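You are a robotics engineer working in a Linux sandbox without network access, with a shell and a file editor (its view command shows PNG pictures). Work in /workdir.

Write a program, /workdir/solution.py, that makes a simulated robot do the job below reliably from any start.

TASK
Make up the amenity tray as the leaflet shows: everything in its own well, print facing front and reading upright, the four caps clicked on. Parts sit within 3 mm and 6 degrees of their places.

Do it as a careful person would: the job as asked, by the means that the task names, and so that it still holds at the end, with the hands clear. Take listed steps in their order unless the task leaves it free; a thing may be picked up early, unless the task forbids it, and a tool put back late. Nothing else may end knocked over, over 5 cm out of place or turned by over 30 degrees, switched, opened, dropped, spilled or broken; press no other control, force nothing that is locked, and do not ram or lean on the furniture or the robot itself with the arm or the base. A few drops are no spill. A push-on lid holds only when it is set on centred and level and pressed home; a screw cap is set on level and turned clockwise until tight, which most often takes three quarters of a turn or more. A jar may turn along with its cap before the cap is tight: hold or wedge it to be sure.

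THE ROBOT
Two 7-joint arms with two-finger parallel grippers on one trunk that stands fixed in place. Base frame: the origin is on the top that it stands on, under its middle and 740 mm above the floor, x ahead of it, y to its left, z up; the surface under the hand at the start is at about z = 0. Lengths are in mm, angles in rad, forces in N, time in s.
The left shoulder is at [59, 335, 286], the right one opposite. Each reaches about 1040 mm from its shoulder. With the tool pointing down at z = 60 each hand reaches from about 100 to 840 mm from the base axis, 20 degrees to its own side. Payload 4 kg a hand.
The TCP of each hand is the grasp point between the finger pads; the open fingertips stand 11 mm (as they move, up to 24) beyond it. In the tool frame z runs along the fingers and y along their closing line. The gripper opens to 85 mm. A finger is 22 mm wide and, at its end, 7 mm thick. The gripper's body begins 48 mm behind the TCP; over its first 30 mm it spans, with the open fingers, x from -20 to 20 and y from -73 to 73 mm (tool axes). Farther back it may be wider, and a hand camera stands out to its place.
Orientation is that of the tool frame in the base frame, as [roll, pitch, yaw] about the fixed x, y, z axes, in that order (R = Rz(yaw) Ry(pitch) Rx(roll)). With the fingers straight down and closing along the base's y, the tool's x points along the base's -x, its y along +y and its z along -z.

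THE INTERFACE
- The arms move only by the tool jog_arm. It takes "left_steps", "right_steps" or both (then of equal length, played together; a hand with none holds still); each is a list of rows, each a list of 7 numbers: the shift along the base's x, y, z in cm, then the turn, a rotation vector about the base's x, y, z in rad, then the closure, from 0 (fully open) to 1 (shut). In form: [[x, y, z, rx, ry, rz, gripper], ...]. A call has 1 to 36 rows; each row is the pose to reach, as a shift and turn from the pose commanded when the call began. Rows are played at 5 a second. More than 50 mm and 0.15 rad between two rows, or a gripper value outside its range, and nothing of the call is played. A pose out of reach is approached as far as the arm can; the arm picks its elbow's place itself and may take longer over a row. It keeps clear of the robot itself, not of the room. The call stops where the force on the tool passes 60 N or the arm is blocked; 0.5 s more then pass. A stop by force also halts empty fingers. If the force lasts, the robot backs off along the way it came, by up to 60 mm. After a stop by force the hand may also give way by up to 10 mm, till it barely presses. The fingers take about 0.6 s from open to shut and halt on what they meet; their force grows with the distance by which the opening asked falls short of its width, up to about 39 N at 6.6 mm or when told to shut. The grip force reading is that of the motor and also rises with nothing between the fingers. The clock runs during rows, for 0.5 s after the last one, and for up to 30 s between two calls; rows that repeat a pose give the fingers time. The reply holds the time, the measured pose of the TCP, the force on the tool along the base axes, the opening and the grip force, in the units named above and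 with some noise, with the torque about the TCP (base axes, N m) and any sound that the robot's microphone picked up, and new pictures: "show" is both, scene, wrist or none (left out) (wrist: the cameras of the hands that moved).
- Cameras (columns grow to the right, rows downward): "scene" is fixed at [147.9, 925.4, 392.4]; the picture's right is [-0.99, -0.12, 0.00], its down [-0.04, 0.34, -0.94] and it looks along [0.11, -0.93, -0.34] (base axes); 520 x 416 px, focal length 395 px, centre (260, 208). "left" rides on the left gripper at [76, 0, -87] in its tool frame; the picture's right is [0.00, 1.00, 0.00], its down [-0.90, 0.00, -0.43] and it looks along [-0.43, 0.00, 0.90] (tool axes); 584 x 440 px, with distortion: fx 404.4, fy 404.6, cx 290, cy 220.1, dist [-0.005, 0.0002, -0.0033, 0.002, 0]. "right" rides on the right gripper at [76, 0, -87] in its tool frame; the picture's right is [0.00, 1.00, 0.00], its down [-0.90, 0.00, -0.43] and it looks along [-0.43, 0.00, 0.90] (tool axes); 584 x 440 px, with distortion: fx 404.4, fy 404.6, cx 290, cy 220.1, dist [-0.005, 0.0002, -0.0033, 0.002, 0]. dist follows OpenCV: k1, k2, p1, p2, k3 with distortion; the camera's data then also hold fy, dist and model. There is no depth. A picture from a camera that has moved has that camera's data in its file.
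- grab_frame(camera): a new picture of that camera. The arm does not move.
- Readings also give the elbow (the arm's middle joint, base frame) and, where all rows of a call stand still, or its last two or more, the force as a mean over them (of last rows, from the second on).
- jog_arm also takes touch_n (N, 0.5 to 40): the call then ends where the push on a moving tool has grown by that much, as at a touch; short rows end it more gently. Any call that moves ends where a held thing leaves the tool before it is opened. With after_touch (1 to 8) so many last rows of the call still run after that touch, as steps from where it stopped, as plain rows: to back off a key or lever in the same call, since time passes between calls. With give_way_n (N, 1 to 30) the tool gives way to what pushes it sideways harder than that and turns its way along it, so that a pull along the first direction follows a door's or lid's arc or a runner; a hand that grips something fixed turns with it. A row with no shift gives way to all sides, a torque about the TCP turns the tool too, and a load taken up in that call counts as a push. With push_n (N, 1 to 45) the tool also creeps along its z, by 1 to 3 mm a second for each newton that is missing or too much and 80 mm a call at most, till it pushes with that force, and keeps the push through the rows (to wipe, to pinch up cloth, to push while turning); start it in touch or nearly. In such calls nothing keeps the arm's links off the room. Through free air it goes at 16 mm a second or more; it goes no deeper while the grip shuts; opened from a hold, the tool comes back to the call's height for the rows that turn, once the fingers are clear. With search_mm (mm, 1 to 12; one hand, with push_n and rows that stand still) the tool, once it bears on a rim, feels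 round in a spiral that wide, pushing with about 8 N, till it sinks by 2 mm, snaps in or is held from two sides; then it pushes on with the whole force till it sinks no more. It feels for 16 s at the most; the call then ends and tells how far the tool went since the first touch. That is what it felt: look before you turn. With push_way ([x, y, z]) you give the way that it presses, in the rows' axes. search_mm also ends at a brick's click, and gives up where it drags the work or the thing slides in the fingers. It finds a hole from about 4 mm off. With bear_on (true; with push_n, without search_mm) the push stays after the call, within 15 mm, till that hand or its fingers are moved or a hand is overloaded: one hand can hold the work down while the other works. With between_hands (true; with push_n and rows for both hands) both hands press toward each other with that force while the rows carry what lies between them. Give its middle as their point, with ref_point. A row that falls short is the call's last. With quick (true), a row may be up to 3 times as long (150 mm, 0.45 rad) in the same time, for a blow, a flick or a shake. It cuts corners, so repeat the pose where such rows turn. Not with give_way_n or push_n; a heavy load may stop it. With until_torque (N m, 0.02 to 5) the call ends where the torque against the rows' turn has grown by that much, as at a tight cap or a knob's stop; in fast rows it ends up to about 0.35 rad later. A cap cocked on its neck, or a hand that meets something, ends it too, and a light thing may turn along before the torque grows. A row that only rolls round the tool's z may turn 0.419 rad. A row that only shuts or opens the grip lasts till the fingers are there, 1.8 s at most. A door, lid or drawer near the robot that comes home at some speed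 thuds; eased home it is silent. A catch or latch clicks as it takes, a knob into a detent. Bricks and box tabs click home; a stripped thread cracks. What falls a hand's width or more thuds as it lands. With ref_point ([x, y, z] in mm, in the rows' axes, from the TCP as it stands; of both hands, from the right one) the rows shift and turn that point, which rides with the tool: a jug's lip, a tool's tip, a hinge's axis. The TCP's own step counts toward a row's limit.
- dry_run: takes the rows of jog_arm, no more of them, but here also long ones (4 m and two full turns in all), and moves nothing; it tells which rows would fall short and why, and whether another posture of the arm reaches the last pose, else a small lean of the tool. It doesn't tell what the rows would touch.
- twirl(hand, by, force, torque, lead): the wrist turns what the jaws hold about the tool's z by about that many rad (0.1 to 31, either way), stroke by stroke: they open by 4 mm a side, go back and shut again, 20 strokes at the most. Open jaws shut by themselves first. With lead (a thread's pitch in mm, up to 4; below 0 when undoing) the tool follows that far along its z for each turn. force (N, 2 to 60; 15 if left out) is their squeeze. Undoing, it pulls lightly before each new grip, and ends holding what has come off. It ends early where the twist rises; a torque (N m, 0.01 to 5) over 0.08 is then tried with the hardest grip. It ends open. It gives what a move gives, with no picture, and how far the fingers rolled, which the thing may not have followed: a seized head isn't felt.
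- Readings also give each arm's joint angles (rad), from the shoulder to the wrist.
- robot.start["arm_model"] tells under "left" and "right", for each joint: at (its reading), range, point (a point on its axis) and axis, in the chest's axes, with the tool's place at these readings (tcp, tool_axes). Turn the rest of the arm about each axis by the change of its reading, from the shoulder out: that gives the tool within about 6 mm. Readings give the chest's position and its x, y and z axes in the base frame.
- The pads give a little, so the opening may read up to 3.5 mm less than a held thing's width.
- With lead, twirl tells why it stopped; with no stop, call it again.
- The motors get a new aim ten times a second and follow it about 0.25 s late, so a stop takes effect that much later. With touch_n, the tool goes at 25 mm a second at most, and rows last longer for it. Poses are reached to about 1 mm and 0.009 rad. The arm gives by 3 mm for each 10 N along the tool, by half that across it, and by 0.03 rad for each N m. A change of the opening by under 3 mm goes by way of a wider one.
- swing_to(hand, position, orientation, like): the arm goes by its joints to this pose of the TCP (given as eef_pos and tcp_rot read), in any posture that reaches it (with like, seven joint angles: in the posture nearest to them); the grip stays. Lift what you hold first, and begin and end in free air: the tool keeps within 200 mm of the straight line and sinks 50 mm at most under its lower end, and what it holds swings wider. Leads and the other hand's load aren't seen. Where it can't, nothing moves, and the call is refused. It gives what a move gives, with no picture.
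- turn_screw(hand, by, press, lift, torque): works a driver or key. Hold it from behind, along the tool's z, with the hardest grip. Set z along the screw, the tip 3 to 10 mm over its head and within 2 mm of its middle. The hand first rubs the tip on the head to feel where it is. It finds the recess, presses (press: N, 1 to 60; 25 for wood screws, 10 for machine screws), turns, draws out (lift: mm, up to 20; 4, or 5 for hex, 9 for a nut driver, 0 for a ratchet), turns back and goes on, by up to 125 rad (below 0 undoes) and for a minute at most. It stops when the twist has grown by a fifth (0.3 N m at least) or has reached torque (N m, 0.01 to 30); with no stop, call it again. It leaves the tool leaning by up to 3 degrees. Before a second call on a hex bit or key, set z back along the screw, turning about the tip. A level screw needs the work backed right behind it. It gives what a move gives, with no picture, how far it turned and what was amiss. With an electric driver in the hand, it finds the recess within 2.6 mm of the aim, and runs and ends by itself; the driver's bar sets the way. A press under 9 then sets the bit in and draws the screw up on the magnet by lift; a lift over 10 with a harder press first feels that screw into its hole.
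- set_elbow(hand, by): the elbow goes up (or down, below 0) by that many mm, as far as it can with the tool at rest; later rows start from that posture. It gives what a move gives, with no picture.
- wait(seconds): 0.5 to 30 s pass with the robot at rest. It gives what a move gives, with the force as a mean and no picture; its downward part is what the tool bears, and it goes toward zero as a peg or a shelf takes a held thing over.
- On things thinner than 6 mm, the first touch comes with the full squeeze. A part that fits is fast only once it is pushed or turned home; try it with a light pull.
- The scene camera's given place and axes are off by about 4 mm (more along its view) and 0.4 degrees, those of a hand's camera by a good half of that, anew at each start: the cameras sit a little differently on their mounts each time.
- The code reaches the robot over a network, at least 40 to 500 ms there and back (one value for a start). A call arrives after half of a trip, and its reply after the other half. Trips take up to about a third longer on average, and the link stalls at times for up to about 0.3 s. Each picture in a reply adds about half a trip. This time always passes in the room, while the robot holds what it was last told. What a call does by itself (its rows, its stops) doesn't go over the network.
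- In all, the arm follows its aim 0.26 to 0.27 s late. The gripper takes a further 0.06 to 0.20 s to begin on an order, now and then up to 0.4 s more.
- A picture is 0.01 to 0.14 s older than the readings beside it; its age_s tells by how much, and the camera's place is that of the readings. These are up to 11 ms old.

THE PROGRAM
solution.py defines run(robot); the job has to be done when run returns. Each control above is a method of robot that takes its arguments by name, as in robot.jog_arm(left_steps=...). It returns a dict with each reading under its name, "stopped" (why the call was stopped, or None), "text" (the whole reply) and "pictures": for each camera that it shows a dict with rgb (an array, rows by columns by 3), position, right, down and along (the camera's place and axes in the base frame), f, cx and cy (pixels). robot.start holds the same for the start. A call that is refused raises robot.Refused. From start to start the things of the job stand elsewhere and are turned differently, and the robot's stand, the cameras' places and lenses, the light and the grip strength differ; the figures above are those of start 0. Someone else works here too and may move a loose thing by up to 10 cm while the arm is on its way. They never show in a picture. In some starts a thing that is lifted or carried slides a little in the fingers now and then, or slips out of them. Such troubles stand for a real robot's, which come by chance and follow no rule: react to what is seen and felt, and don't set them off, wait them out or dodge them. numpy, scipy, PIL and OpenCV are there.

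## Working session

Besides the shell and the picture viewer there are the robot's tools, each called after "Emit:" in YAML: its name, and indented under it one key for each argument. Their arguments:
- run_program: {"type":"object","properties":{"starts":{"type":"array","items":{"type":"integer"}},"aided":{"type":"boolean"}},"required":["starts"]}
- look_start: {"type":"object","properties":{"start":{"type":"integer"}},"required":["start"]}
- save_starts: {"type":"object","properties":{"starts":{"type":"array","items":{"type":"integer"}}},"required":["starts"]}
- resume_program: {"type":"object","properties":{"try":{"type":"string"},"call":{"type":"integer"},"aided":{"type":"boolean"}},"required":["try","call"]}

Start 0 reads:
clock: 0.0
left_eef_pos: [477.3, 259.3, 258.5]
left_tcp_rot: [-3.142, 0.0, 3.141]
left_contact_force: [-1.1, 0.1, -0.2]
left_torque: [-0.03, -0.02, 0.01]
left_width: 85.2
left_finger_force: 0.0
left_joint angles: [-0.206, 0.367, -0.515, 1.621, 0.19, 1.204, 2.793]
left_elbow: [203.7, 366.1, 680.5]
right_eef_pos: [447.3, -106.9, 324.9]
right_tcp_rot: [-3.141, 0.0, 3.141]
right_contact_force: [0.4, -0.1, 0.5]
right_torque: [0.0, 0.02, -0.01]
right_width: 85.2
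right_finger_force: 0.1
right_joint angles: [0.175, 0.377, -0.517, 1.384, 0.185, 1.428, 2.454]
right_elbow: [212.5, -310.4, 675.6]
chest position: [0.1, 0.0, 285.9]
chest axes: [[1.0, 0.0, 0.0], [0.0, 1.0, 0.0], [0.0, 0.0, 1.0]]
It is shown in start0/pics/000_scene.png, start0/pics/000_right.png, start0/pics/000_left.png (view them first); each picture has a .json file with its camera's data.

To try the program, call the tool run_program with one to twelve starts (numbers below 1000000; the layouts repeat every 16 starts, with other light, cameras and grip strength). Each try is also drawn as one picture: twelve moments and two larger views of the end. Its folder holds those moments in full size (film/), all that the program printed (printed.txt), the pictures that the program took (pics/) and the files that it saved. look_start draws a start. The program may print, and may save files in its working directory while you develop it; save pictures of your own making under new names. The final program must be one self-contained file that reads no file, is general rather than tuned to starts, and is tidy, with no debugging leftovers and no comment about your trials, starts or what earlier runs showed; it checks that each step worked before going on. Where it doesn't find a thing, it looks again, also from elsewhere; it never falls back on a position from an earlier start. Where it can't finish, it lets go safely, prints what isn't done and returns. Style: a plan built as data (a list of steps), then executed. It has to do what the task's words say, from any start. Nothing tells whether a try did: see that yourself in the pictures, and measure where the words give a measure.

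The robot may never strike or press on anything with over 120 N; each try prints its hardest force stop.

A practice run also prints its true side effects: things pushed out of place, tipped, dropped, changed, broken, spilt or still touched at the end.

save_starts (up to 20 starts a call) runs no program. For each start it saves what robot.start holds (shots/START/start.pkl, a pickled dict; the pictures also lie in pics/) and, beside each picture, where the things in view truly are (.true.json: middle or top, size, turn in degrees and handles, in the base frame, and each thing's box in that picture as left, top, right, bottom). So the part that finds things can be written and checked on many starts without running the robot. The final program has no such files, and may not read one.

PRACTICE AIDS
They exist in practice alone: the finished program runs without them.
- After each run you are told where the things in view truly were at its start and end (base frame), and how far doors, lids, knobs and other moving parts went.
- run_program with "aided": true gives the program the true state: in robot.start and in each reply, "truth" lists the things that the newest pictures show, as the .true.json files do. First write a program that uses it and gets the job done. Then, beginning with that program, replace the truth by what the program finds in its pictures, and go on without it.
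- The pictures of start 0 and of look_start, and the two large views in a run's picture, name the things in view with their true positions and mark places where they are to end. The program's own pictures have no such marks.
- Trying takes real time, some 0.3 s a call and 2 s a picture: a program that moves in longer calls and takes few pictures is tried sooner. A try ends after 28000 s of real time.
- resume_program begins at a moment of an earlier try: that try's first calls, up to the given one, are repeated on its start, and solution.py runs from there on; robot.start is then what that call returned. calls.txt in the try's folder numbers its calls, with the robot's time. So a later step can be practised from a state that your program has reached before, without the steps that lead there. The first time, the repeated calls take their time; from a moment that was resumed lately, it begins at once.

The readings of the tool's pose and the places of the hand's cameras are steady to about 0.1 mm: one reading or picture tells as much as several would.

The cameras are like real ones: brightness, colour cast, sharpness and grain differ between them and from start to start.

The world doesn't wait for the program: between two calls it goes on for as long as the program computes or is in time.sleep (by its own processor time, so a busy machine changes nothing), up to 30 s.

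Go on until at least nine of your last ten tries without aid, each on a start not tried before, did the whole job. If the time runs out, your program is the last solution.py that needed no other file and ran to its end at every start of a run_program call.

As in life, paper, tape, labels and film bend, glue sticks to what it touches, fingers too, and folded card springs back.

```bash
cd /workdir; ls -laR . | head -50; cat start0/pics/*.json; nproc; free -g; python3 -c "import cv2, numpy, scipy; print(cv2.__version__, numpy.__version__, scipy.__version__)"
```

```text
.:
total 16
drwxr-xr-x  4 agent agent 4096 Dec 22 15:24 .
drwxr-xr-x 22 root  root  4096 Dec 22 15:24 ..
drwxr-xr-x  2 agent agent 4096 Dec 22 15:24 pics
drwxr-xr-x  3 agent agent 4096 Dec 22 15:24 start0

./pics:
total 8
drwxr-xr-x 2 agent agent 4096 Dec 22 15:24 .
drwxr-xr-x 4 agent agent 4096 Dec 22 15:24 ..

./start0:
total 12
drwxr-xr-x 3 agent agent 4096 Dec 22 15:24 .
drwxr-xr-x 4 agent agent 4096 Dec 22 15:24 ..
drwxr-xr-x 2 agent agent 4096 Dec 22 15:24 pics

./start0/pics:
total 932
drwxr-xr-x 2 agent agent   4096 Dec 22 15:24 .
drwxr-xr-x 3 agent agent   4096 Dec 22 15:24 ..
-rw-r--r-- 1 agent agent    271 Jan  1  1970 000_left.json
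-rw-r--r-- 1 agent agent 290801 Jan  1  1970 000_left.png
-rw-r--r-- 1 agent agent    269 Jan  1  1970 000_right.json
-rw-r--r-- 1 agent agent 333286 Jan  1  1970 000_right.png
-rw-r--r-- 1 agent agent    193 Jan  1  1970 000_scene.json
-rw-r--r-- 1 agent agent 306276 Jan  1  1970 000_scene.png
{"position": [400.8, 259.8, 345.7], "right": [0.0007, 1.0, -0.0003], "down": [0.9024, -0.0005, 0.4308], "along": [0.4308, -0.0006, -0.9024], "f": 404.4, "cx": 290.0, "cy": 220.1, "fy": 404.6, "dist": [-0.005, 0.0002, -0.0033, 0.002, 0], "model": "radial", "age_s": 0.038}{"position": [372.6, -107.5, 411.1], "right": [0.0005, 1.0, -0.0], "down": [0.9026, -0.0005, 0.4305], "along": [0.4305, -0.0003, -0.9026], "f": 404.4, "cx": 290.0, "cy": 220.1, "fy": 404.6, "dist": [-0.005, 0.0002, -0.0033, 0.002, 0], "model": "radial", "age_s": 0.021}{"position": [147.9, 925.4, 392.4], "right": [-0.9934, -0.115, 0.0], "down": [-0.0394, 0.3399, -0.9396], "along": [0.1081, -0.9334, -0.3422], "f": 394.9, "cx": 260.0, "cy": 208.0, "age_s": 0.1}2
               total        used        free      shared  buff/cache   available
Mem:               3           0           3           0           0           3
Swap:              0           0           0
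4.12.0 2.3.5 1.16.1
```

View /workdir/start0/pics/000_scene.png

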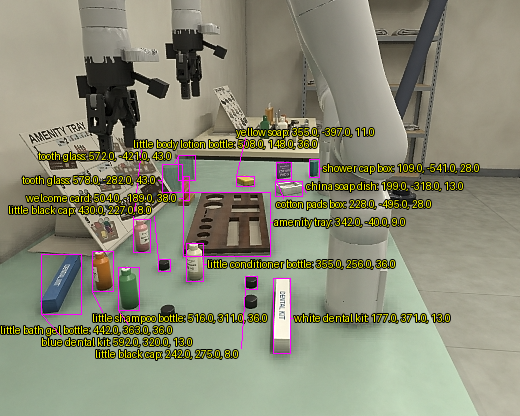

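View /workdir/start0/pics/000_right.png

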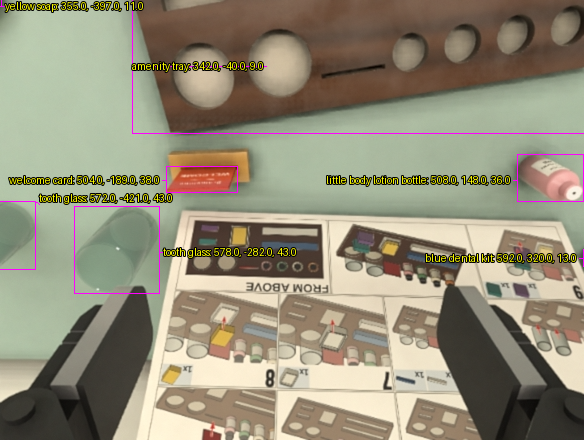

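View /workdir/start0/pics/000_left.png

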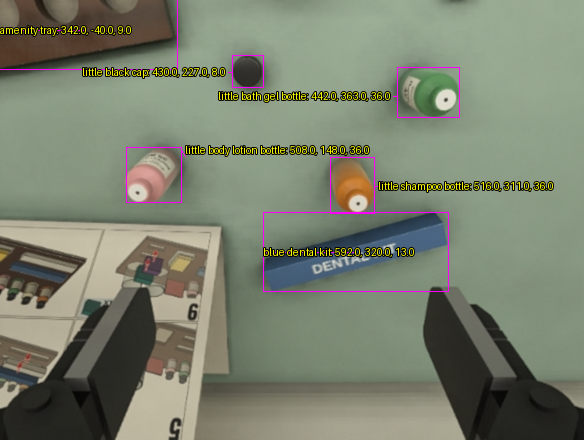

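Emit:
save_starts:
  starts: [0,1,2,3,4,5,6,7,8,9,10,11,12,13,14,15]

```text
shots/0: start.pkl, pics/000_scene.true.json, pics/000_right.true.json, pics/000_left.true.json
shots/1: start.pkl, pics/000_scene.true.json, pics/000_right.true.json, pics/000_left.true.json
shots/2: start.pkl, pics/000_scene.true.json, pics/000_right.true.json, pics/000_left.true.json
shots/3: start.pkl, pics/000_scene.true.json, pics/000_right.true.json, pics/000_left.true.json
shots/4: start.pkl, pics/000_scene.true.json, pics/000_right.true.json, pics/000_left.true.json
shots/5: start.pkl, pics/000_scene.true.json, pics/000_right.true.json, pics/000_left.true.json
shots/6: start.pkl, pics/000_scene.true.json, pics/000_right.true.json, pics/000_left.true.json
shots/7: start.pkl, pics/000_scene.true.json, pics/000_right.true.json, pics/000_left.true.json
shots/8: start.pkl, pics/000_scene.true.json, pics/000_right.true.json, pics/000_left.true.json
shots/9: start.pkl, pics/000_scene.true.json, pics/000_right.true.json, pics/000_left.true.json
shots/10: start.pkl, pics/000_scene.true.json, pics/000_right.true.json, pics/000_left.true.json
shots/11: start.pkl, pics/000_scene.true.json, pics/000_right.true.json, pics/000_left.true.json
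shots/12: start.pkl, pics/000_scene.true.json, pics/000_right.true.json, pics/000_left.true.json
shots/13: start.pkl, pics/000_scene.true.json, pics/000_right.true.json, pics/000_left.true.json
shots/14: start.pkl, pics/000_scene.true.json, pics/000_right.true.json, pics/000_left.true.json
shots/15: start.pkl, pics/000_scene.true.json, pics/000_right.true.json, pics/000_left.true.json
```

```bash
cd /workdir; ls -R shots | head -30; for f in shots/0/pics/*.true.json; do echo $f; cat $f; echo; done
```

```text
shots:
0
1
10
11
12
13
14
15
2
3
4
5
6
7
8
9

shots/0:
pics
start.pkl

shots/0/pics:
000_left.json
000_left.png
000_left.true.json
000_right.json
000_right.png
000_right.true.json
000_scene.json
shots/0/pics/000_left.true.json
{"time_s": 0.0, "things": [{"name": "amenity tray", "centre": [342.0, -40.0, 9.0], "size": [400.0, 190.0, 18.0], "yaw": -81.0, "tilt": 0, "foot_top_z": [0.0, 18.0], "box": [-4, -5, 177, 69]}, {"name": "little shampoo bottle", "centre": [516.0, 311.0, 36.0], "size": [30.0, 30.0, 72.0], "yaw": 110.0, "tilt": 0, "foot_top_z": [0.0, 72.0], "box": [330, 157, 374, 213]}, {"name": "little conditioner bottle", "centre": [355.0, 256.0, 36.0], "size": [30.0, 30.0, 72.0], "yaw": 151.0, "tilt": 0, "foot_top_z": [0.0, 72.0]}, {"name": "little bath gel bottle", "centre": [442.0, 363.0, 36.0], "size": [30.0, 30.0, 72.0], "yaw": 28.0, "tilt": 0, "foot_top_z": [0.0, 72.0], "box": [397, 67, 459, 117]}, {"name": "little body lotion bottle", "centre": [508.0, 148.0, 36.0], "size": [30.0, 30.0, 72.0], "yaw": -101.0, "tilt": 0, "foot_top_z": [0.0, 72.0], "box": [126, 147, 181, 202]}, {"name": "tooth glass", "centre": [578.0, -282.0, 43.0], "size": [56.0, 55.0, 85.0], "yaw": -180.0, "tilt": 0, "foot_top_z": [0.0, 85.0]}, {"name": "tooth glass", "centre": [572.0, -421.0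, 43.0], "size": [56.0, 55.0, 85.0], "yaw": 164.0, "tilt": 0, "foot_top_z": [0.0, 85.0]}, {"name": "blue dental kit", "centre": [592.0, 320.0, 13.0], "size": [170.0, 24.0, 26.0], "yaw": 107.0, "tilt": 0, "foot_top_z": [0.0, 26.0], "box": [263, 212, 448, 291]}, {"name": "white dental kit", "centre": [177.0, 371.0, 13.0], "size": [170.0, 24.0, 26.0], "yaw": 93.0, "tilt": 0, "foot_top_z": [0.0, 26.0]}, {"name": "shower cap box", "centre": [109.0, -541.0, 28.0], "size": [52.0, 20.0, 56.0], "yaw": 54.0, "tilt": 0, "foot_top_z": [0.0, 56.0]}, {"name": "cotton pads box", "centre": [228.0, -495.0, 28.0], "size": [52.0, 20.0, 56.0], "yaw": -149.0, "tilt": 0, "foot_top_z": [0.0, 56.0]}, {"name": "china soap dish", "centre": [199.0, -318.0, 13.0], "size": [56.0, 76.0, 26.0], "yaw": -56.0, "tilt": 0, "foot_top_z": [0.0, 26.0]}, {"name": "yellow soap", "centre": [355.0, -397.0, 11.0], "size": [42.0, 62.0, 22.0], "yaw": -141.0, "tilt": 0, "foot_top_z": [0.0, 22.0]}, {"name": "welcome card", "centre": [504.0, -189.0, 38.0], "size": [56.0, 3.0, 70.0], "yaw": -87.0, "tilt": 0, "foot_top_z": [3.0, 73.0]}, {"name": "little black cap", "centre": [242.0, 275.0, 8.0], "size": [23.0, 23.0, 15.0], "yaw": 89.0, "tilt": 0, "foot_top_z": [0.0, 15.0]}, {"name": "little black cap", "centre": [430.0, 227.0, 8.0], "size": [23.0, 23.0, 15.0], "yaw": 87.0, "tilt": 0, "foot_top_z": [0.0, 15.0], "box": [232, 55, 263, 87]}]}
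shots/0/pics/000_right.true.json
{"time_s": 0.0, "things": [{"name": "amenity tray", "centre": [342.0, -40.0, 9.0], "size": [400.0, 190.0, 18.0], "yaw": -81.0, "tilt": 0, "foot_top_z": [0.0, 18.0], "box": [132, -6, 587, 133]}, {"name": "little shampoo bottle", "centre": [516.0, 311.0, 36.0], "size": [30.0, 30.0, 72.0], "yaw": 110.0, "tilt": 0, "foot_top_z": [0.0, 72.0]}, {"name": "little conditioner bottle", "centre": [355.0, 256.0, 36.0], "size": [30.0, 30.0, 72.0], "yaw": 151.0, "tilt": 0, "foot_top_z": [0.0, 72.0]}, {"name": "little bath gel bottle", "centre": [442.0, 363.0, 36.0], "size": [30.0, 30.0, 72.0], "yaw": 28.0, "tilt": 0, "foot_top_z": [0.0, 72.0]}, {"name": "little body lotion bottle", "centre": [508.0, 148.0, 36.0], "size": [30.0, 30.0, 72.0], "yaw": -101.0, "tilt": 0, "foot_top_z": [0.0, 72.0], "box": [517, 154, 583, 201]}, {"name": "tooth glass", "centre": [578.0, -282.0, 43.0], "size": [56.0, 55.0, 85.0], "yaw": -180.0, "tilt": 0, "foot_top_z": [0.0, 85.0], "box": [74, 206, 159, 293]}, {"name": "tooth glass", "centre": [572.0, -421.0, 43.0], "size": [56.0, 55.0, 85.0], "yaw": 164.0, "tilt": 0, "foot_top_z": [0.0, 85.0], "box": [-3, 201, 35, 269]}, {"name": "blue dental kit", "centre": [592.0, 320.0, 13.0], "size": [170.0, 24.0, 26.0], "yaw": 107.0, "tilt": 0, "foot_top_z": [0.0, 26.0], "box": [583, 249, 586, 266]}, {"name": "white dental kit", "centre": [177.0, 371.0, 13.0], "size": [170.0, 24.0, 26.0], "yaw": 93.0, "tilt": 0, "foot_top_z": [0.0, 26.0]}, {"name": "shower cap box", "centre": [109.0, -541.0, 28.0], "size": [52.0, 20.0, 56.0], "yaw": 54.0, "tilt": 0, "foot_top_z": [0.0, 56.0]}, {"name": "cotton pads box", "centre": [228.0, -495.0, 28.0], "size": [52.0, 20.0, 56.0], "yaw": -149.0, "tilt": 0, "foot_top_z": [0.0, 56.0]}, {"name": "china soap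 dish", "centre": [199.0, -318.0, 13.0], "size": [56.0, 76.0, 26.0], "yaw": -56.0, "tilt": 0, "foot_top_z": [0.0, 26.0]}, {"name": "yellow soap", "centre": [355.0, -397.0, 11.0], "size": [42.0, 62.0, 22.0], "yaw": -141.0, "tilt": 0, "foot_top_z": [0.0, 22.0], "box": [-4, -4, 1, 6]}, {"name": "welcome card", "centre": [504.0, -189.0, 38.0], "size": [56.0, 3.0, 70.0], "yaw": -87.0, "tilt": 0, "foot_top_z": [3.0, 73.0], "box": [166, 166, 237, 192]}, {"name": "little black cap", "centre": [242.0, 275.0, 8.0], "size": [23.0, 23.0, 15.0], "yaw": 89.0, "tilt": 0, "foot_top_z": [0.0, 15.0]}, {"name": "little black cap", "centre": [430.0, 227.0, 8.0], "size": [23.0, 23.0, 15.0], "yaw": 87.0, "tilt": 0, "foot_top_z": [0.0, 15.0]}]}
shots/0/pics/000_scene.true.json
{"time_s": 0.0, "things": [{"name": "amenity tray", "centre": [342.0, -40.0, 9.0], "size": [400.0, 190.0, 18.0], "yaw": -81.0, "tilt": 0, "foot_top_z": [0.0, 18.0], "box": [183, 192, 270, 256]}, {"name": "little shampoo bottle", "centre": [516.0, 311.0, 36.0], "size": [30.0, 30.0, 72.0], "yaw": 110.0, "tilt": 0, "foot_top_z": [0.0, 72.0], "box": [92, 251, 113, 291]}, {"name": "little conditioner bottle", "centre": [355.0, 256.0, 36.0], "size": [30.0, 30.0, 72.0], "yaw": 151.0, "tilt": 0, "foot_top_z": [0.0, 72.0], "box": [186, 243, 203, 281]}, {"name": "little bath gel bottle", "centre": [442.0, 363.0, 36.0], "size": [30.0, 30.0, 72.0], "yaw": 28.0, "tilt": 0, "foot_top_z": [0.0, 72.0], "box": [118, 267, 139, 310]}, {"name": "little body lotion bottle", "centre": [508.0, 148.0, 36.0], "size": [30.0, 30.0, 72.0], "yaw": -101.0, "tilt": 0, "foot_top_z": [0.0, 72.0], "box": [133, 219, 150, 252]}, {"name": "tooth glass", "centre": [578.0, -282.0, 43.0], "size": [56.0, 55.0, 85.0], "yaw": -180.0, "tilt": 0, "foot_top_z": [0.0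, 85.0], "box": [162, 164, 182, 192]}, {"name": "tooth glass", "centre": [572.0, -421.0, 43.0], "size": [56.0, 55.0, 85.0], "yaw": 164.0, "tilt": 0, "foot_top_z": [0.0, 85.0], "box": [178, 155, 195, 180]}, {"name": "blue dental kit", "centre": [592.0, 320.0, 13.0], "size": [170.0, 24.0, 26.0], "yaw": 107.0, "tilt": 0, "foot_top_z": [0.0, 26.0], "box": [41, 254, 81, 314]}, {"name": "white dental kit", "centre": [177.0, 371.0, 13.0], "size": [170.0, 24.0, 26.0], "yaw": 93.0, "tilt": 0, "foot_top_z": [0.0, 26.0], "box": [273, 278, 290, 353]}, {"name": "shower cap box", "centre": [109.0, -541.0, 28.0], "size": [52.0, 20.0, 56.0], "yaw": 54.0, "tilt": 0, "foot_top_z": [0.0, 56.0], "box": [309, 159, 319, 177]}, {"name": "cotton pads box", "centre": [228.0, -495.0, 28.0], "size": [52.0, 20.0, 56.0], "yaw": -149.0, "tilt": 0, "foot_top_z": [0.0, 56.0], "box": [276, 162, 291, 179]}, {"name": "china soap dish", "centre": [199.0, -318.0, 13.0], "size": [56.0, 76.0, 26.0], "yaw": -56.0, "tilt": 0, "foot_top_z": [0.0, 26.0], "box": [275, 181, 302, 196]}, {"name": "yellow soap", "centre": [355.0, -397.0, 11.0], "size": [42.0, 62.0, 22.0], "yaw": -141.0, "tilt": 0, "foot_top_z": [0.0, 22.0], "box": [236, 176, 254, 186]}, {"name": "welcome card", "centre": [504.0, -189.0, 38.0], "size": [56.0, 3.0, 70.0], "yaw": -87.0, "tilt": 0, "foot_top_z": [3.0, 73.0], "box": [183, 176, 189, 200]}, {"name": "little black cap", "centre": [242.0, 275.0, 8.0], "size": [23.0, 23.0, 15.0], "yaw": 89.0, "tilt": 0, "foot_top_z": [0.0, 15.0], "box": [245, 276, 257, 289]}, {"name": "little black cap", "centre": [430.0, 227.0, 8.0], "size": [23.0, 23.0, 15.0], "yaw": 87.0, "tilt": 0, "foot_top_z": [0.0, 15.0], "box": [158, 259, 170, 271]}]}
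```

```bash
cd /workdir; cat > /tmp/a.py <<'E'
import json,glob,pickle
import numpy as np
for s in range(16):
    d={}
    for c in ('scene','left','right'):
        for t in json.load(open(f'shots/{s}/pics/000_{c}.true.json'))['things']:
            d[(t['name'],tuple(t['centre']))]=t
    print('---',s)
    st=pickle.load(open(f'shots/{s}/start.pkl','rb'))
    print(st['left_eef_pos'],st['right_eef_pos'],st['chest position'],st['pictures']['scene']['position'], st['pictures']['left']['f'],st['pictures']['left']['rgb'].shape,st['pictures']['left']['dist'])
    for k,t in sorted(d.items()):
        print('  ',t['name'],t['centre'],t['size'],t['yaw'],t['tilt'], {k:v for k,v in t.items() if k not in('name','centre','size','yaw','tilt','box','foot_top_z')} or '')
    if s==3: break
for k,v in st.items():
    if k!='pictures': print(k,v)
E
python3 /tmp/a.py
```

```text
--- 0
[477.3, 259.3, 258.5] [447.3, -106.9, 324.9] [0.1, 0.0, 285.9] [147.9 925.4 392.4] 404.4 (440, 584, 3) [-0.005   0.0002 -0.0033  0.002   0.    ]
   amenity tray [342.0, -40.0, 9.0] [400.0, 190.0, 18.0] -81.0 0 
   blue dental kit [592.0, 320.0, 13.0] [170.0, 24.0, 26.0] 107.0 0 
   china soap dish [199.0, -318.0, 13.0] [56.0, 76.0, 26.0] -56.0 0 
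   cotton pads box [228.0, -495.0, 28.0] [52.0, 20.0, 56.0] -149.0 0 
   little bath gel bottle [442.0, 363.0, 36.0] [30.0, 30.0, 72.0] 28.0 0 
   little black cap [242.0, 275.0, 8.0] [23.0, 23.0, 15.0] 89.0 0 
   little black cap [430.0, 227.0, 8.0] [23.0, 23.0, 15.0] 87.0 0 
   little body lotion bottle [508.0, 148.0, 36.0] [30.0, 30.0, 72.0] -101.0 0 
   little conditioner bottle [355.0, 256.0, 36.0] [30.0, 30.0, 72.0] 151.0 0 
   little shampoo bottle [516.0, 311.0, 36.0] [30.0, 30.0, 72.0] 110.0 0 
   shower cap box [109.0, -541.0, 28.0] [52.0, 20.0, 56.0] 54.0 0 
   tooth glass [572.0, -421.0, 43.0] [56.0, 55.0, 85.0] 164.0 0 
   tooth glass [578.0, -282.0, 43.0] [56.0, 55.0, 85.0] -180.0 0 
   welcome card [504.0, -189.0, 38.0] [56.0, 3.0, 70.0] -87.0 0 
   white dental kit [177.0, 371.0, 13.0] [170.0, 24.0, 26.0] 93.0 0 
   yellow soap [355.0, -397.0, 11.0] [42.0, 62.0, 22.0] -141.0 0 
--- 1
[535.1, 389.4, 247.0] [453.8, -74.1, 345.7] [-0.1, -0.0, 286.0] [  66.4  128.1 1160.1] 404.4 (440, 584, 3) [-0.005   0.0002 -0.0033  0.002   0.    ]
   amenity tray [343.0, -43.0, 9.0] [400.0, 190.0, 18.0] -98.0 0 
   blue dental kit [361.0, 491.0, 13.0] [170.0, 24.0, 26.0] -165.0 0 
   china soap dish [161.0, -241.0, 13.0] [56.0, 76.0, 26.0] 107.0 0 
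   cotton pads box [444.0, -366.0, 28.0] [52.0, 20.0, 56.0] -109.0 0 
   little bath gel bottle [159.0, 37.0, 36.0] [30.0, 30.0, 72.0] 80.0 0 
   little black cap [258.0, 213.0, 8.0] [23.0, 23.0, 15.0] 88.0 0 
   little black cap [465.0, 298.0, 8.0] [23.0, 23.0, 15.0] 116.0 0 
   little body lotion bottle [502.0, 160.0, 36.0] [30.0, 30.0, 72.0] -95.0 0 
   little conditioner bottle [214.0, 328.0, 36.0] [30.0, 30.0, 72.0] 60.0 0 
   little shampoo bottle [415.0, 265.0, 36.0] [30.0, 30.0, 72.0] -12.0 0 
   shower cap box [520.0, -421.0, 28.0] [52.0, 20.0, 56.0] 3.0 0 
   tooth glass [339.0, -561.0, 43.0] [56.0, 55.0, 85.0] -2.0 0 
   tooth glass [600.0, -426.0, 43.0] [56.0, 55.0, 85.0] 69.0 0 
   welcome card [495.0, -150.0, 38.0] [56.0, 3.0, 70.0] -90.0 0 
   white dental kit [539.0, 340.0, 13.0] [170.0, 24.0, 26.0] 95.0 0 
   yellow soap [341.0, -405.0, 11.0] [42.0, 62.0, 22.0] -152.0 0 
--- 2
[478.9, 256.8, 332.3] [492.4, -230.8, 306.0] [0.0, 0.0, 285.8] [  65.7   24.9 1150.2] 404.4 (440, 584, 3) [-0.005   0.0002 -0.0033  0.002   0.    ]
   amenity tray [320.0, -100.0, 9.0] [400.0, 190.0, 18.0] -90.0 0 
   blue dental kit [576.0, 182.0, 13.0] [170.0, 24.0, 26.0] -161.0 0 
   china soap dish [274.0, -386.0, 13.0] [56.0, 76.0, 26.0] -29.0 0 
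   cotton pads box [360.0, -499.0, 28.0] [52.0, 20.0, 56.0] -84.0 0 
   little bath gel bottle [413.0, 140.0, 36.0] [30.0, 30.0, 72.0] -105.0 0 
   little black cap [244.0, 162.0, 8.0] [23.0, 23.0, 15.0] -35.0 0 
   little black cap [280.0, 297.0, 8.0] [23.0, 23.0, 15.0] 111.0 0 
   little body lotion bottle [162.0, -57.0, 36.0] [30.0, 30.0, 72.0] 64.0 0 
   little conditioner bottle [479.0, -14.0, 36.0] [30.0, 30.0, 72.0] -87.0 0 
   little shampoo bottle [304.0, 151.0, 36.0] [30.0, 30.0, 72.0] 33.0 0 
   shower cap box [361.0, -376.0, 28.0] [52.0, 20.0, 56.0] 124.0 0 
   tooth glass [109.0, -420.0, 43.0] [56.0, 55.0, 85.0] 178.0 0 
   tooth glass [532.0, -442.0, 43.0] [56.0, 55.0, 85.0] -173.0 0 
   welcome card [483.0, -176.0, 38.0] [56.0, 3.0, 70.0] -99.0 0 
   white dental kit [581.0, 358.0, 13.0] [170.0, 24.0, 26.0] 152.0 0 
   yellow soap [439.0, -394.0, 11.0] [42.0, 62.0, 22.0] 91.0 0 
--- 3
[405.2, 218.2, 339.4] [451.7, -85.0, 286.5] [-0.1, -0.0, 285.7] [  35.6  122.7 1178.4] 404.4 (440, 584, 3) [-0.005   0.0002 -0.0033  0.002   0.    ]
   amenity tray [270.0, -66.0, 9.0] [400.0, 190.0, 18.0] 101.0 0 
   blue dental kit [577.0, 296.0, 13.0] [170.0, 24.0, 26.0] 84.0 0 
   china soap dish [379.0, -413.0, 13.0] [56.0, 76.0, 26.0] 105.0 0 
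   cotton pads box [398.0, -501.0, 28.0] [52.0, 20.0, 56.0] -21.0 0 
   little bath gel bottle [435.0, 250.0, 36.0] [30.0, 30.0, 72.0] -173.0 0 
   little black cap [368.0, 262.0, 8.0] [23.0, 23.0, 15.0] -83.0 0 
   little black cap [380.0, 341.0, 8.0] [23.0, 23.0, 15.0] -77.0 0 
   little body lotion bottle [384.0, 187.0, 36.0] [30.0, 30.0, 72.0] -139.0 0 
   little conditioner bottle [320.0, 234.0, 36.0] [30.0, 30.0, 72.0] 115.0 0 
   little shampoo bottle [273.0, 458.0, 36.0] [30.0, 30.0, 72.0] 166.0 0 
   shower cap box [290.0, -387.0, 28.0] [52.0, 20.0, 56.0] -134.0 0 
   tooth glass [475.0, -253.0, 43.0] [56.0, 55.0, 85.0] -177.0 0 
   tooth glass [575.0, -346.0, 43.0] [56.0, 55.0, 85.0] 139.0 0 
   welcome card [454.0, -142.0, 38.0] [56.0, 3.0, 70.0] -115.0 0 
   white dental kit [185.0, 330.0, 13.0] [170.0, 24.0, 26.0] 80.0 0 
   yellow soap [207.0, -530.0, 11.0] [42.0, 62.0, 22.0] 164.0 0 
stopped None
text clock: 0.0
left_eef_pos: [405.2, 218.2, 339.4]
left_tcp_rot: [3.141, 0.0, -3.14]
left_contact_force: [0.2, 0.3, 0.2]
left_torque: [0.0, -0.02, 0.03]
left_width: 85.3
left_finger_force: 0.1
left_joint angles: [-0.667, 0.59, -1.637, 1.59, 0.588, 1.59, 2.169]
left_elbow: [231.4, 481.5, 638.9]
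right_eef_pos: [451.7, -85.0, 286.5]
right_tcp_rot: [3.141, 0.0, 3.141]
right_contact_force: [0.6, 0.2, -1.3]
right_torque: [-0.02, -0.04, -0.01]
right_width: 85.2
right_finger_force: 0.0
right_joint angles: [0.253, 0.426, -0.463, 1.429, 0.19, 1.33, 2.417]
right_elbow: [227.5, -294.8, 670.0]
chest position: [-0.1, -0.0, 285.7]
chest axes: [[1.0, 0.0004, 0.0], [-0.0004, 1.0, 0.0], [0.0, 0.0, 1.0]]
clock 0.0
left_eef_pos [405.2, 218.2, 339.4]
left_tcp_rot [3.141, 0.0, -3.14]
left_contact_force [0.2, 0.3, 0.2]
left_torque [0.0, -0.02, 0.03]
left_width 85.3
left_finger_force 0.1
left_joint angles [-0.667, 0.59, -1.637, 1.59, 0.588, 1.59, 2.169]
left_elbow [231.4, 481.5, 638.9]
right_eef_pos [451.7, -85.0, 286.5]
right_tcp_rot [3.141, 0.0, 3.141]
right_contact_force [0.6, 0.2, -1.3]
right_torque [-0.02, -0.04, -0.01]
right_width 85.2
right_finger_force 0.0
right_joint angles [0.253, 0.426, -0.463, 1.429, 0.19, 1.33, 2.417]
right_elbow [227.5, -294.8, 670.0]
chest position [-0.1, -0.0, 285.7]
chest axes [[1.0, 0.0004, 0.0], [-0.0004, 1.0, 0.0], [0.0, 0.0, 1.0]]
arm_model {'left': {'at': [-0.66602, 0.58905, -1.63729, 1.59069, 0.58818, 1.59052, 2.16962], 'range': [[-3.05433, 3.05433], [-2.19911, 2.19911], [-3.05433, 3.05433], [0.03491, 2.53073], [-3.05433, 3.05433], [-2.04204, 2.04204], [-3.05433, 3.05433]], 'point': [[60.0, 330.0, -128.3], [56.7, 334.2, 0.0], [144.6, 411.5, 175.0], [232.1, 480.7, 353.4], [345.3, 305.8, 361.2], [405.0, 218.3, 363.4], [405.0, 218.1, 195.9]], 'axis': [[0.0, 0.0, -1.0], [-0.6179, 0.7863, 0.0], [0.4368, 0.3433, 0.8315], [0.6933, 0.4604, -0.5544], [0.5644, -0.8253, 0.0204], [0.8255, 0.5645, 0.0004], [0.0007, -0.0003, -1.0]], 'slides': [False, False, False, False, False, False, False], 'tcp': [405.1, 218.1, 53.9], 'tool_axes': [[-1.0, -0.001, -0.0007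], [-0.001, 1.0, -0.0003], [0.0007, -0.0003, -1.0]]}, 'right': {'at': [0.2536, 0.42673, -0.46199, 1.43012, 0.19111, 1.32924, 2.41658], 'range': [[-3.05433, 3.05433], [-2.19911, 2.19911], [-3.05433, 3.05433], [0.03491, 2.53073], [-3.05433, 3.05433], [-2.04204, 2.04204], [-3.05433, 3.05433]], 'point': [[60.0, -330.0, -128.3], [61.3, -335.2, 0.0], [147.2, -319.5, 191.6], [227.6, -292.8, 384.3], [375.1, -153.7, 335.6], [451.9, -85.3, 310.2], [451.8, -85.2, 142.8]], 'axis': [[0.0, 0.0, 1.0], [-0.2509, 0.968, 0.0], [-0.4006, -0.1038, -0.9104], [-0.6173, 0.7648, 0.1844], [-0.7265, -0.6442, 0.2392], [-0.6634, 0.7483, 0.0], [0.0, -0.0001, 1.0]], 'slides': [False, False, False, False, False, False, False], 'tcp': [451.8, -85.2, 0.7], 'tool_axes': [[-1.0, -0.0004, 0.0], [-0.0004, 1.0, 0.0001], [0.0, 0.0001, -1.0]]}}
```

```bash
cd /workdir; mkdir -p v; cat > mont.py <<'E'
import sys,cv2,numpy as np
def mont(files,out,cols=3,scale=1.0):
    ims=[cv2.imread(f) if isinstance(f,str) else f for f in files]
    ims=[cv2.resize(i,None,fx=scale,fy=scale,interpolation=cv2.INTER_CUBIC if scale>1 else cv2.INTER_AREA) for i in ims]
    h=max(i.shape[0] for i in ims);w=max(i.shape[1] for i in ims)
    rows=(len(ims)+cols-1)//cols
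    M=np.zeros((rows*h,cols*w,3),np.uint8)
    for k,i in enumerate(ims):
        M[k//cols*h:k//cols*h+i.shape[0],k%cols*w:k%cols*w+i.shape[1]]=i
    cv2.imwrite(out,M)
if __name__=='__main__':
    mont(sys.argv[4:],sys.argv[1],int(sys.argv[2]),float(sys.argv[3]))
E
python3 mont.py v/m.png 3 1 shots/{1,2,3,4,5,6,7,8,9}/pics/000_scene.png
```

```text
(no output)
```

View /workdir/v/m.png

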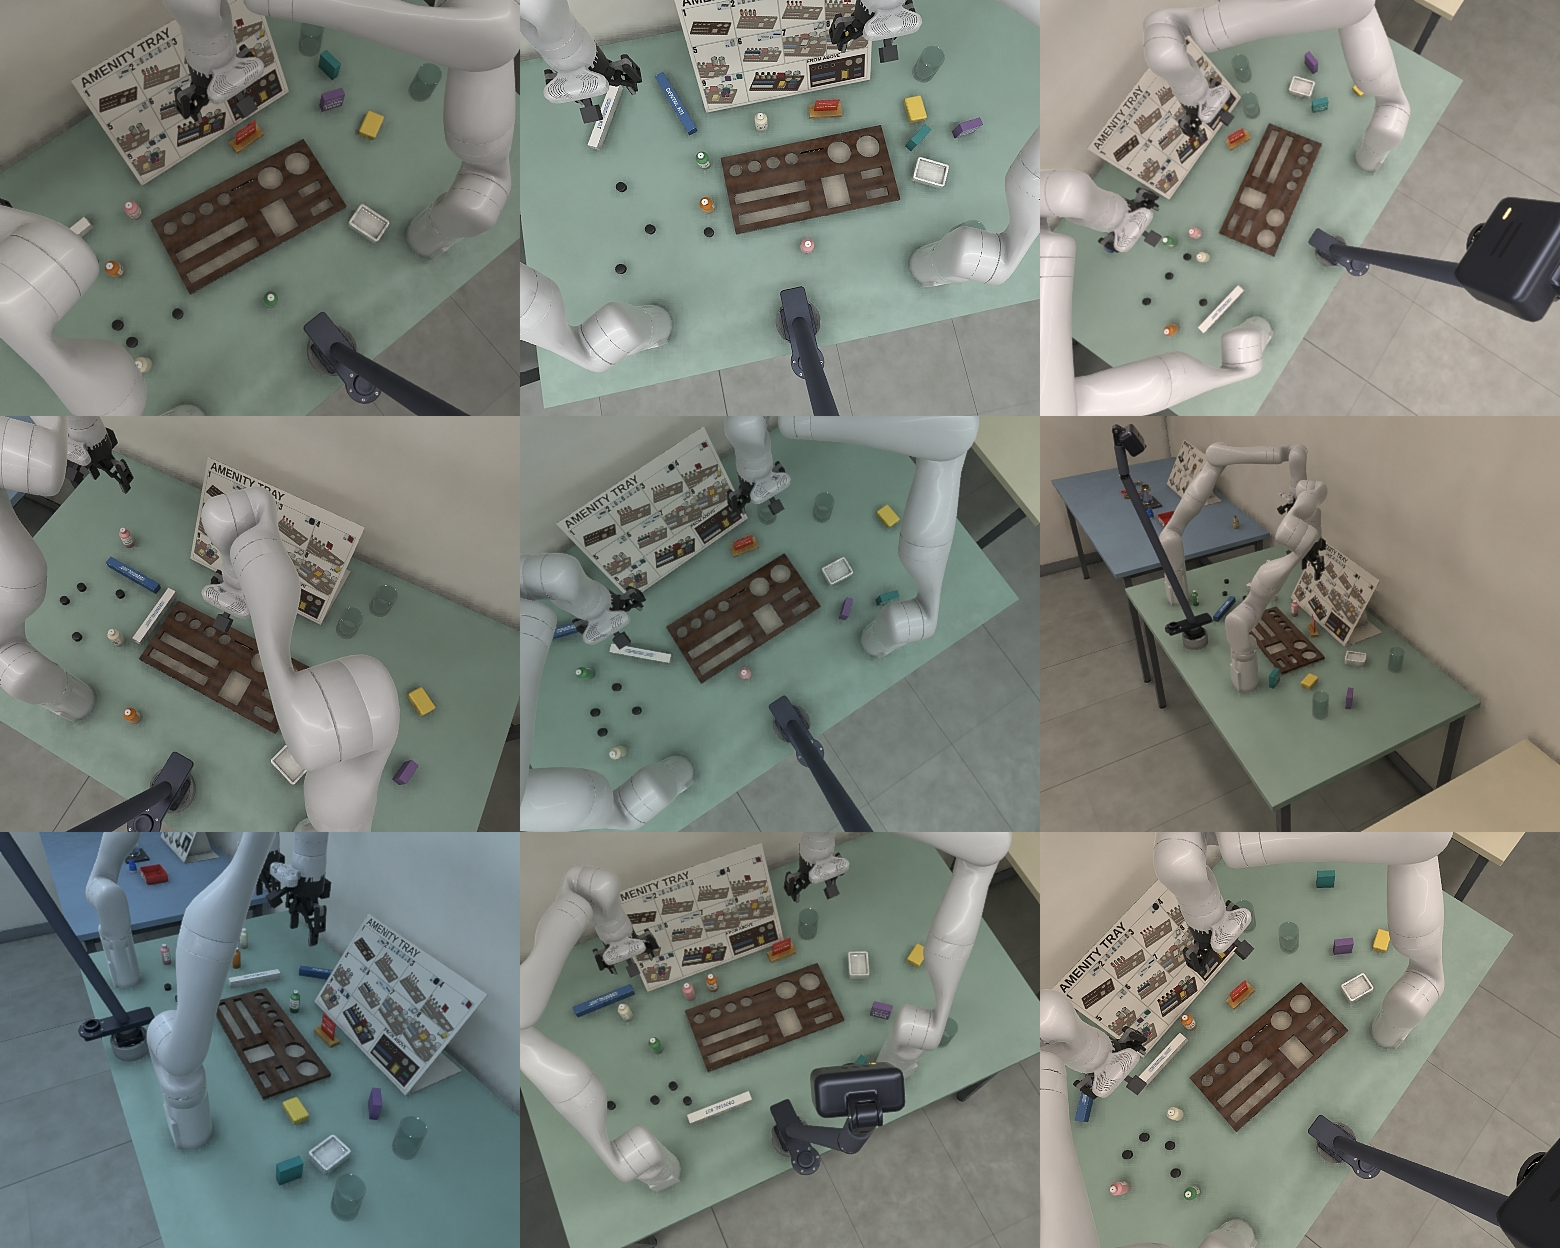

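```bash
cd /workdir; python3 mont.py v/m.png 3 1 shots/{10,11,12,13,14,15}/pics/000_scene.png
cat > /tmp/a.py <<'E'
import json,glob,pickle
import numpy as np, collections
T=collections.defaultdict(list)
for s in range(16):
    d={}
    for c in ('scene','left','right'):
        for t in json.load(open(f'shots/{s}/pics/000_{c}.true.json'))['things']:
            d[(t['name'],tuple(t['centre']))]=t
    st=pickle.load(open(f'shots/{s}/start.pkl','rb'))
    P=st['pictures']
    print(s,st['left_eef_pos'],st['right_eef_pos'],st['chest position'],P['scene']['position'],P['scene']['f'],P['scene'].get('dist'), P['left']['f'],P['left']['cx'],P['left']['rgb'].shape)
    for k,t in sorted(d.items()):
        T[t['name'],tuple(t['size'])].append((s,int(t['centre'][0]),int(t['centre'][1]),int(t['yaw'])))
for k,v in T.items(): print(k,' '.join('%d:(%d,%d,%d)'%x for x in v))
print(P['left'].keys())
E
python3 /tmp/a.py
```

```text
0 [477.3, 259.3, 258.5] [447.3, -106.9, 324.9] [0.1, 0.0, 285.9] [147.9 925.4 392.4] 394.9 None 404.4 290.0 (440, 584, 3)
1 [535.1, 389.4, 247.0] [453.8, -74.1, 345.7] [-0.1, -0.0, 286.0] [  66.4  128.1 1160.1] 527.1 None 404.4 290.0 (440, 584, 3)
2 [478.9, 256.8, 332.3] [492.4, -230.8, 306.0] [0.0, 0.0, 285.8] [  65.7   24.9 1150.2] 485.1 None 404.4 290.0 (440, 584, 3)
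3 [405.2, 218.2, 339.4] [451.7, -85.0, 286.5] [-0.1, -0.0, 285.7] [  35.6  122.7 1178.4] 369.7 None 404.4 290.0 (440, 584, 3)
4 [538.8, 480.4, 239.5] [376.0, 4.8, 282.9] [0.1, -0.2, 285.9] [  59.2 -203.4 1096.7] 438.3 None 404.4 290.0 (440, 584, 3)
5 [418.0, 192.1, 260.7] [495.5, -223.3, 242.9] [-0.0, -0.2, 285.8] [  68.9   -3.8 1187. ] 421.2 None 404.4 290.0 (440, 584, 3)
6 [536.8, 85.0, 335.8] [375.6, -265.2, 347.8] [0.1, 0.0, 285.8] [ -594.7 -1778.7  1413.6] 571.5 None 404.4 290.0 (440, 584, 3)
7 [503.1, 205.0, 252.9] [443.7, -121.3, 313.3] [0.0, 0.1, 285.8] [ -59.2 -911.8  830.4] 430.1 None 404.4 290.0 (440, 584, 3)
8 [508.1, 191.9, 239.2] [469.2, -274.2, 304.8] [-0.1, -0.2, 286.0] [-249.1  136.3 1479.2] 571.5 None 404.4 290.0 (440, 584, 3)
9 [432.1, 157.1, 301.1] [436.0, -147.1, 324.4] [-0.0, 0.0, 285.7] [  54.8   80.  1151.5] 434.8 None 404.4 290.0 (440, 584, 3)
10 [541.7, 46.1, 281.2] [472.6, -365.2, 298.2] [0.1, 0.2, 286.0] [-280.9  409.   810.2] 427.6 None 404.4 290.0 (440, 584, 3)
11 [433.4, 153.3, 339.4] [427.9, -168.1, 258.4] [0.1, 0.1, 285.9] [ -223.4 -1349.9   455.4] 571.5 None 404.4 290.0 (440, 584, 3)
12 [462.2, 485.6, 340.7] [374.8, 31.8, 278.7] [0.1, 0.1, 285.8] [-416.  1100.2 1074.1] 571.5 None 404.4 290.0 (440, 584, 3)
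13 [458.6, 596.6, 266.6] [375.2, 27.2, 316.2] [-0.0, -0.1, 285.9] [ -47.2 1172.7  926.8] 571.5 None 404.4 290.0 (440, 584, 3)
14 [487.2, 240.6, 243.3] [433.3, -154.5, 255.9] [0.1, -0.1, 285.6] [-331.4  838.4 1079.4] 502.3 None 404.4 290.0 (440, 584, 3)
15 [541.5, 46.7, 329.7] [371.2, -272.1, 348.2] [0.0, -0.0, 285.7] [-169.  -244.  1176.5] 408.7 None 404.4 290.0 (440, 584, 3)
('amenity tray', (400.0, 190.0, 18.0)) 0:(342,-40,-81) 1:(343,-43,-98) 2:(320,-100,-90) 3:(270,-66,101) 4:(320,50,-90) 5:(320,-50,-90) 6:(294,-162,-92) 7:(347,-121,-92) 8:(337,-76,-93) 9:(276,-83,-100) 10:(298,-292,-106) 11:(247,-159,-89) 12:(347,130,-91) 13:(321,53,-89) 14:(351,-83,-85) 15:(260,-202,-90)
('blue dental kit', (170.0, 24.0, 26.0)) 0:(592,320,107) 1:(361,491,-165) 2:(576,182,-161) 3:(577,296,84) 4:(423,406,87) 5:(555,371,-107) 6:(196,143,-142) 7:(659,70,-40) 8:(566,313,90) 9:(597,277,121) 10:(552,75,-92) 11:(557,253,126) 12:(546,544,-42) 13:(480,153,-106) 14:(180,433,161) 15:(299,82,-158)
('china soap dish', (56.0, 76.0, 26.0)) 0:(199,-318,-56) 1:(161,-241,107) 2:(274,-386,-29) 3:(379,-413,105) 4:(177,-211,162) 5:(285,-347,-4) 6:(480,-433,46) 7:(307,-521,103) 8:(367,-384,66) 9:(199,-377,158) 10:(87,-471,-178) 11:(266,-496,-101) 12:(549,-67,88) 13:(100,-167,73) 14:(178,-331,-85)
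('cotton pads box', (52.0, 20.0, 56.0)) 0:(228,-495,-149) 1:(444,-366,-109) 2:(360,-499,-84) 3:(398,-501,-21) 4:(287,-454,-12) 5:(179,-302,-50) 6:(321,-615,-132) 7:(471,-457,57) 8:(210,-371,-130) 9:(301,-452,44) 10:(641,-532,-88) 11:(479,-588,135) 12:(316,-151,-86) 13:(511,-243,-66) 14:(420,-412,-132) 15:(546,-461,132)
('little bath gel bottle', (30.0, 30.0, 72.0)) 0:(442,363,28) 1:(159,37,80) 2:(413,140,-105) 3:(435,250,-173) 4:(502,170,-138) 5:(420,397,79) 6:(108,254,77) 7:(484,-43,-52) 8:(371,227,80) 9:(209,307,10) 10:(327,-3,41) 11:(455,-34,39) 12:(119,494,94) 13:(167,540,-143) 14:(171,-192,96) 15:(416,320,-148)
('little black cap', (23.0, 23.0, 15.0)) 0:(242,275,89) 0:(430,227,87) 1:(258,213,88) 1:(465,298,116) 2:(244,162,-35) 2:(280,297,111) 3:(368,262,-83) 3:(380,341,-77) 4:(200,434,52) 4:(269,531,131) 4:(359,407,87) 5:(259,336,54) 5:(345,351,95) 7:(168,225,119) 8:(201,207,-122) 8:(239,284,-14) 9:(277,301,82) 9:(404,341,104) 10:(237,46,76) 10:(265,101,95) 10:(326,163,59) 11:(333,278,-10) 12:(213,463,61) 12:(263,563,112) 13:(185,437,83) 13:(365,373,60) 13:(422,481,98) 13:(474,524,-111) 14:(227,324,80) 14:(240,283,87) 14:(383,278,-158) 15:(137,186,93) 15:(176,139,88) 15:(405,170,76)
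('little body lotion bottle', (30.0, 30.0, 72.0)) 0:(508,148,-101) 1:(502,160,-95) 2:(162,-57,64) 3:(384,187,-139) 4:(508,482,-49) 5:(181,32,61) 6:(441,-42,-118) 7:(209,372,32) 8:(482,88,58) 9:(357,405,48) 10:(90,182,-178) 11:(352,332,-161) 12:(343,433,-153) 13:(392,428,140) 15:(227,364,-48)
('little conditioner bottle', (30.0, 30.0, 72.0)) 0:(355,256,151) 1:(214,328,60) 2:(479,-14,-87) 3:(320,234,115) 4:(243,329,-74) 5:(188,423,-130) 6:(515,322,82) 7:(495,358,-133) 8:(497,269,-146) 9:(368,189,178) 10:(157,11,43) 11:(388,-43,-47) 12:(57,511,-137) 13:(160,107,119) 14:(424,188,-90) 15:(446,-222,-165)
('little shampoo bottle', (30.0, 30.0, 72.0)) 0:(516,311,110) 1:(415,265,-12) 2:(304,151,33) 3:(273,458,166) 4:(95,176,100) 5:(670,281,-58) 7:(419,251,-174) 8:(481,19,-126) 9:(501,-17,-96) 10:(478,-34,38) 11:(128,218,-37) 12:(270,468,70) 13:(447,338,86) 15:(423,78,-71)
('shower cap box', (52.0, 20.0, 56.0)) 0:(109,-541,54) 1:(520,-421,3) 2:(361,-376,124) 3:(290,-387,-134) 5:(140,-418,-107) 6:(149,-385,35) 7:(206,-525,176) 8:(92,-237,118) 9:(470,-598,39) 11:(180,-495,-147) 12:(466,-180,110) 14:(272,-381,12) 15:(121,-542,-46)
('tooth glass', (56.0, 55.0, 85.0)) 0:(572,-421,164) 0:(578,-282,-180) 1:(339,-561,-2) 1:(600,-426,69) 2:(109,-420,178) 2:(532,-442,-173) 3:(475,-253,-177) 3:(575,-346,139) 4:(560,-189,3) 4:(662,-241,164) 5:(461,-414,86) 5:(544,-274,-164) 6:(206,-605,-22) 6:(582,-548,-6) 7:(275,-631,-110) 7:(470,-574,-102) 8:(78,-486,14) 8:(532,-302,-176) 9:(434,-373,126) 9:(574,-351,41) 10:(370,-745,59) 10:(490,-498,85) 11:(293,-618,-155) 11:(377,-421,78) 12:(195,-91,32) 12:(604,-230,-17) 13:(422,-320,-99) 14:(57,-461,-78) 14:(617,-367,-13) 15:(201,-493,115) 15:(413,-461,-35)
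('welcome card', (56.0, 3.0, 70.0)) 0:(504,-189,-87) 1:(495,-150,-90) 2:(483,-176,-99) 3:(454,-142,-115) 4:(479,19,-111) 5:(498,-163,-100) 6:(444,-185,-112) 7:(507,-190,-86) 8:(499,-203,-91) 9:(446,-165,-99) 10:(485,-251,-82) 11:(412,-272,-80) 12:(489,56,-88) 13:(504,-30,-70) 14:(511,-192,-86) 15:(434,-344,-100)
('white dental kit', (170.0, 24.0, 26.0)) 0:(177,371,93) 1:(539,340,95) 2:(581,358,152) 3:(185,330,80) 4:(347,281,179) 5:(387,246,-133) 6:(398,175,-69) 7:(437,143,173) 8:(145,136,87) 9:(495,104,-92) 10:(448,133,60) 11:(378,160,-77) 12:(429,458,-102) 13:(219,310,-168) 14:(504,124,90) 15:(31,152,98)
('yellow soap', (42.0, 62.0, 22.0)) 0:(355,-397,-141) 1:(341,-405,-152) 2:(439,-394,91) 3:(207,-530,164) 4:(468,-432,146) 5:(344,-572,-86) 6:(260,-451,116) 7:(299,-384,180) 8:(324,-554,32) 9:(226,-542,-161) 10:(399,-566,-117) 11:(566,-475,-62) 12:(63,-182,-129) 14:(545,-495,-94) 15:(315,-699,168)
('card block', (80.0, 32.0, 14.0)) 6:(444,-185,-112) 7:(507,-190,-86) 13:(504,-30,-70) 14:(511,-192,-86)
('leaflet', (420.0, 193.0, 265.0)) 6:(589,-130,-90) 11:(600,-111,-92)
dict_keys(['position', 'right', 'down', 'along', 'f', 'cx', 'cy', 'fy', 'dist', 'model', 'age_s', 'rgb'])
```

View /workdir/v/m.png

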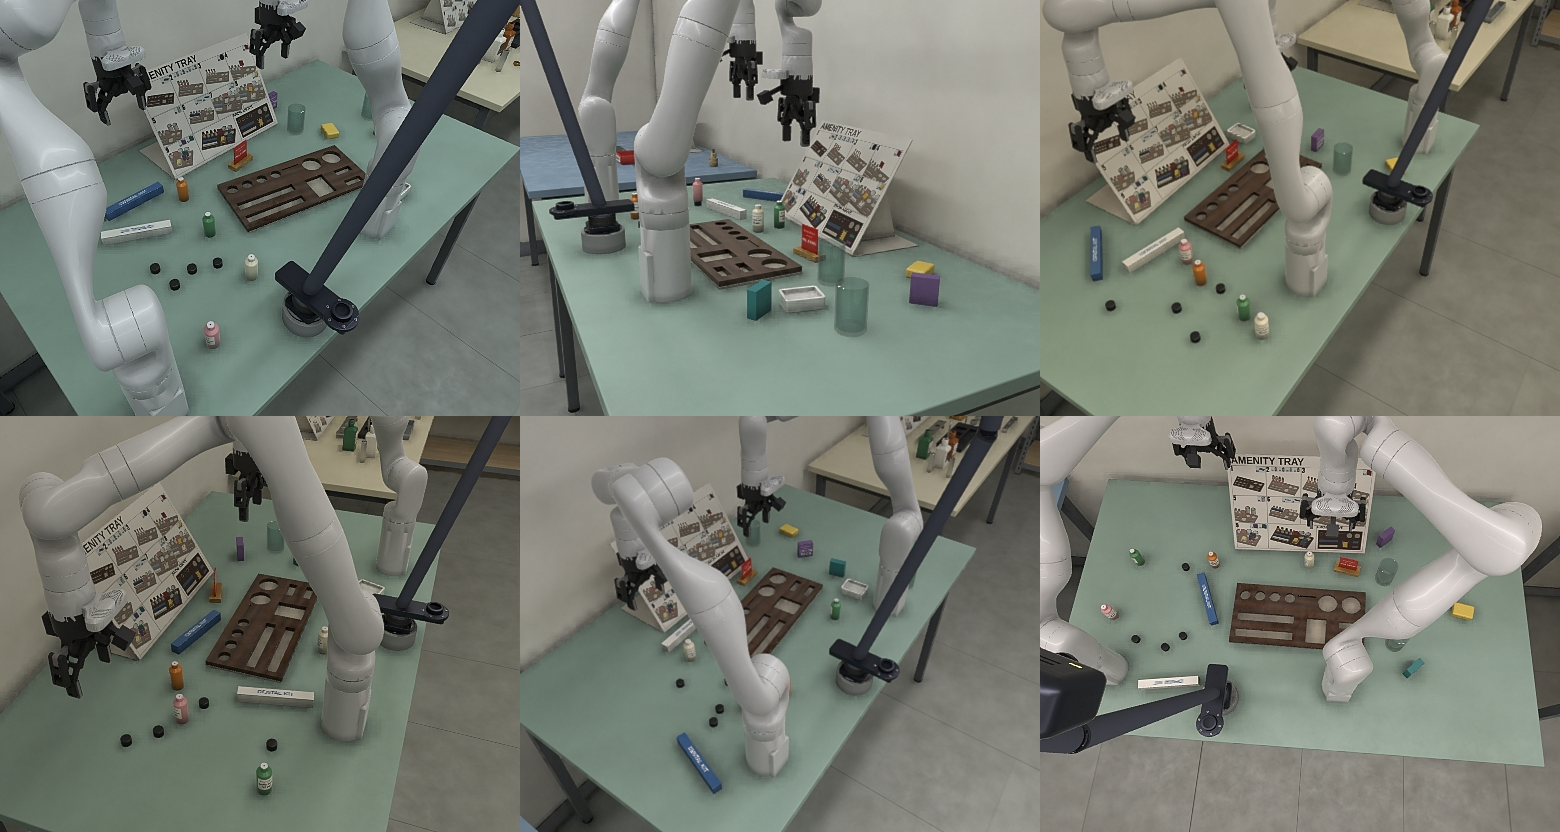

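Emit:
look_start:
  start: 2

```text
clock: 0.0
left_eef_pos: [478.9, 256.8, 332.3]
left_tcp_rot: [3.139, 0.0, -3.14]
left_contact_force: [-0.1, -1.0, 0.1]
left_torque: [-0.03, 0.03, -0.01]
left_width: 85.1
left_finger_force: 0.1
left_joint angles: [-0.48, 0.44, -1.011, 1.426, 0.37, 1.478, 2.62]
left_elbow: [211.7, 419.1, 668.2]
right_eef_pos: [492.4, -230.8, 306.0]
right_tcp_rot: [-3.142, 0.002, -3.141]
right_contact_force: [-0.3, -0.4, -0.1]
right_torque: [0.0, 0.01, 0.0]
right_width: 85.0
right_finger_force: 0.0
right_joint angles: [-0.456, 0.567, -1.155, 1.436, 0.517, 1.468, 2.449]
right_elbow: [255.5, -434.9, 642.0]
chest position: [0.0, 0.0, 285.8]
chest axes: [[1.0, 0.0004, 0.0], [-0.0004, 1.0, 0.0], [0.0, 0.0, 1.0]]
pictures: runs/002_start2/pics/000_scene.png, runs/002_start2/pics/000_right.png, runs/002_start2/pics/000_left.png
```

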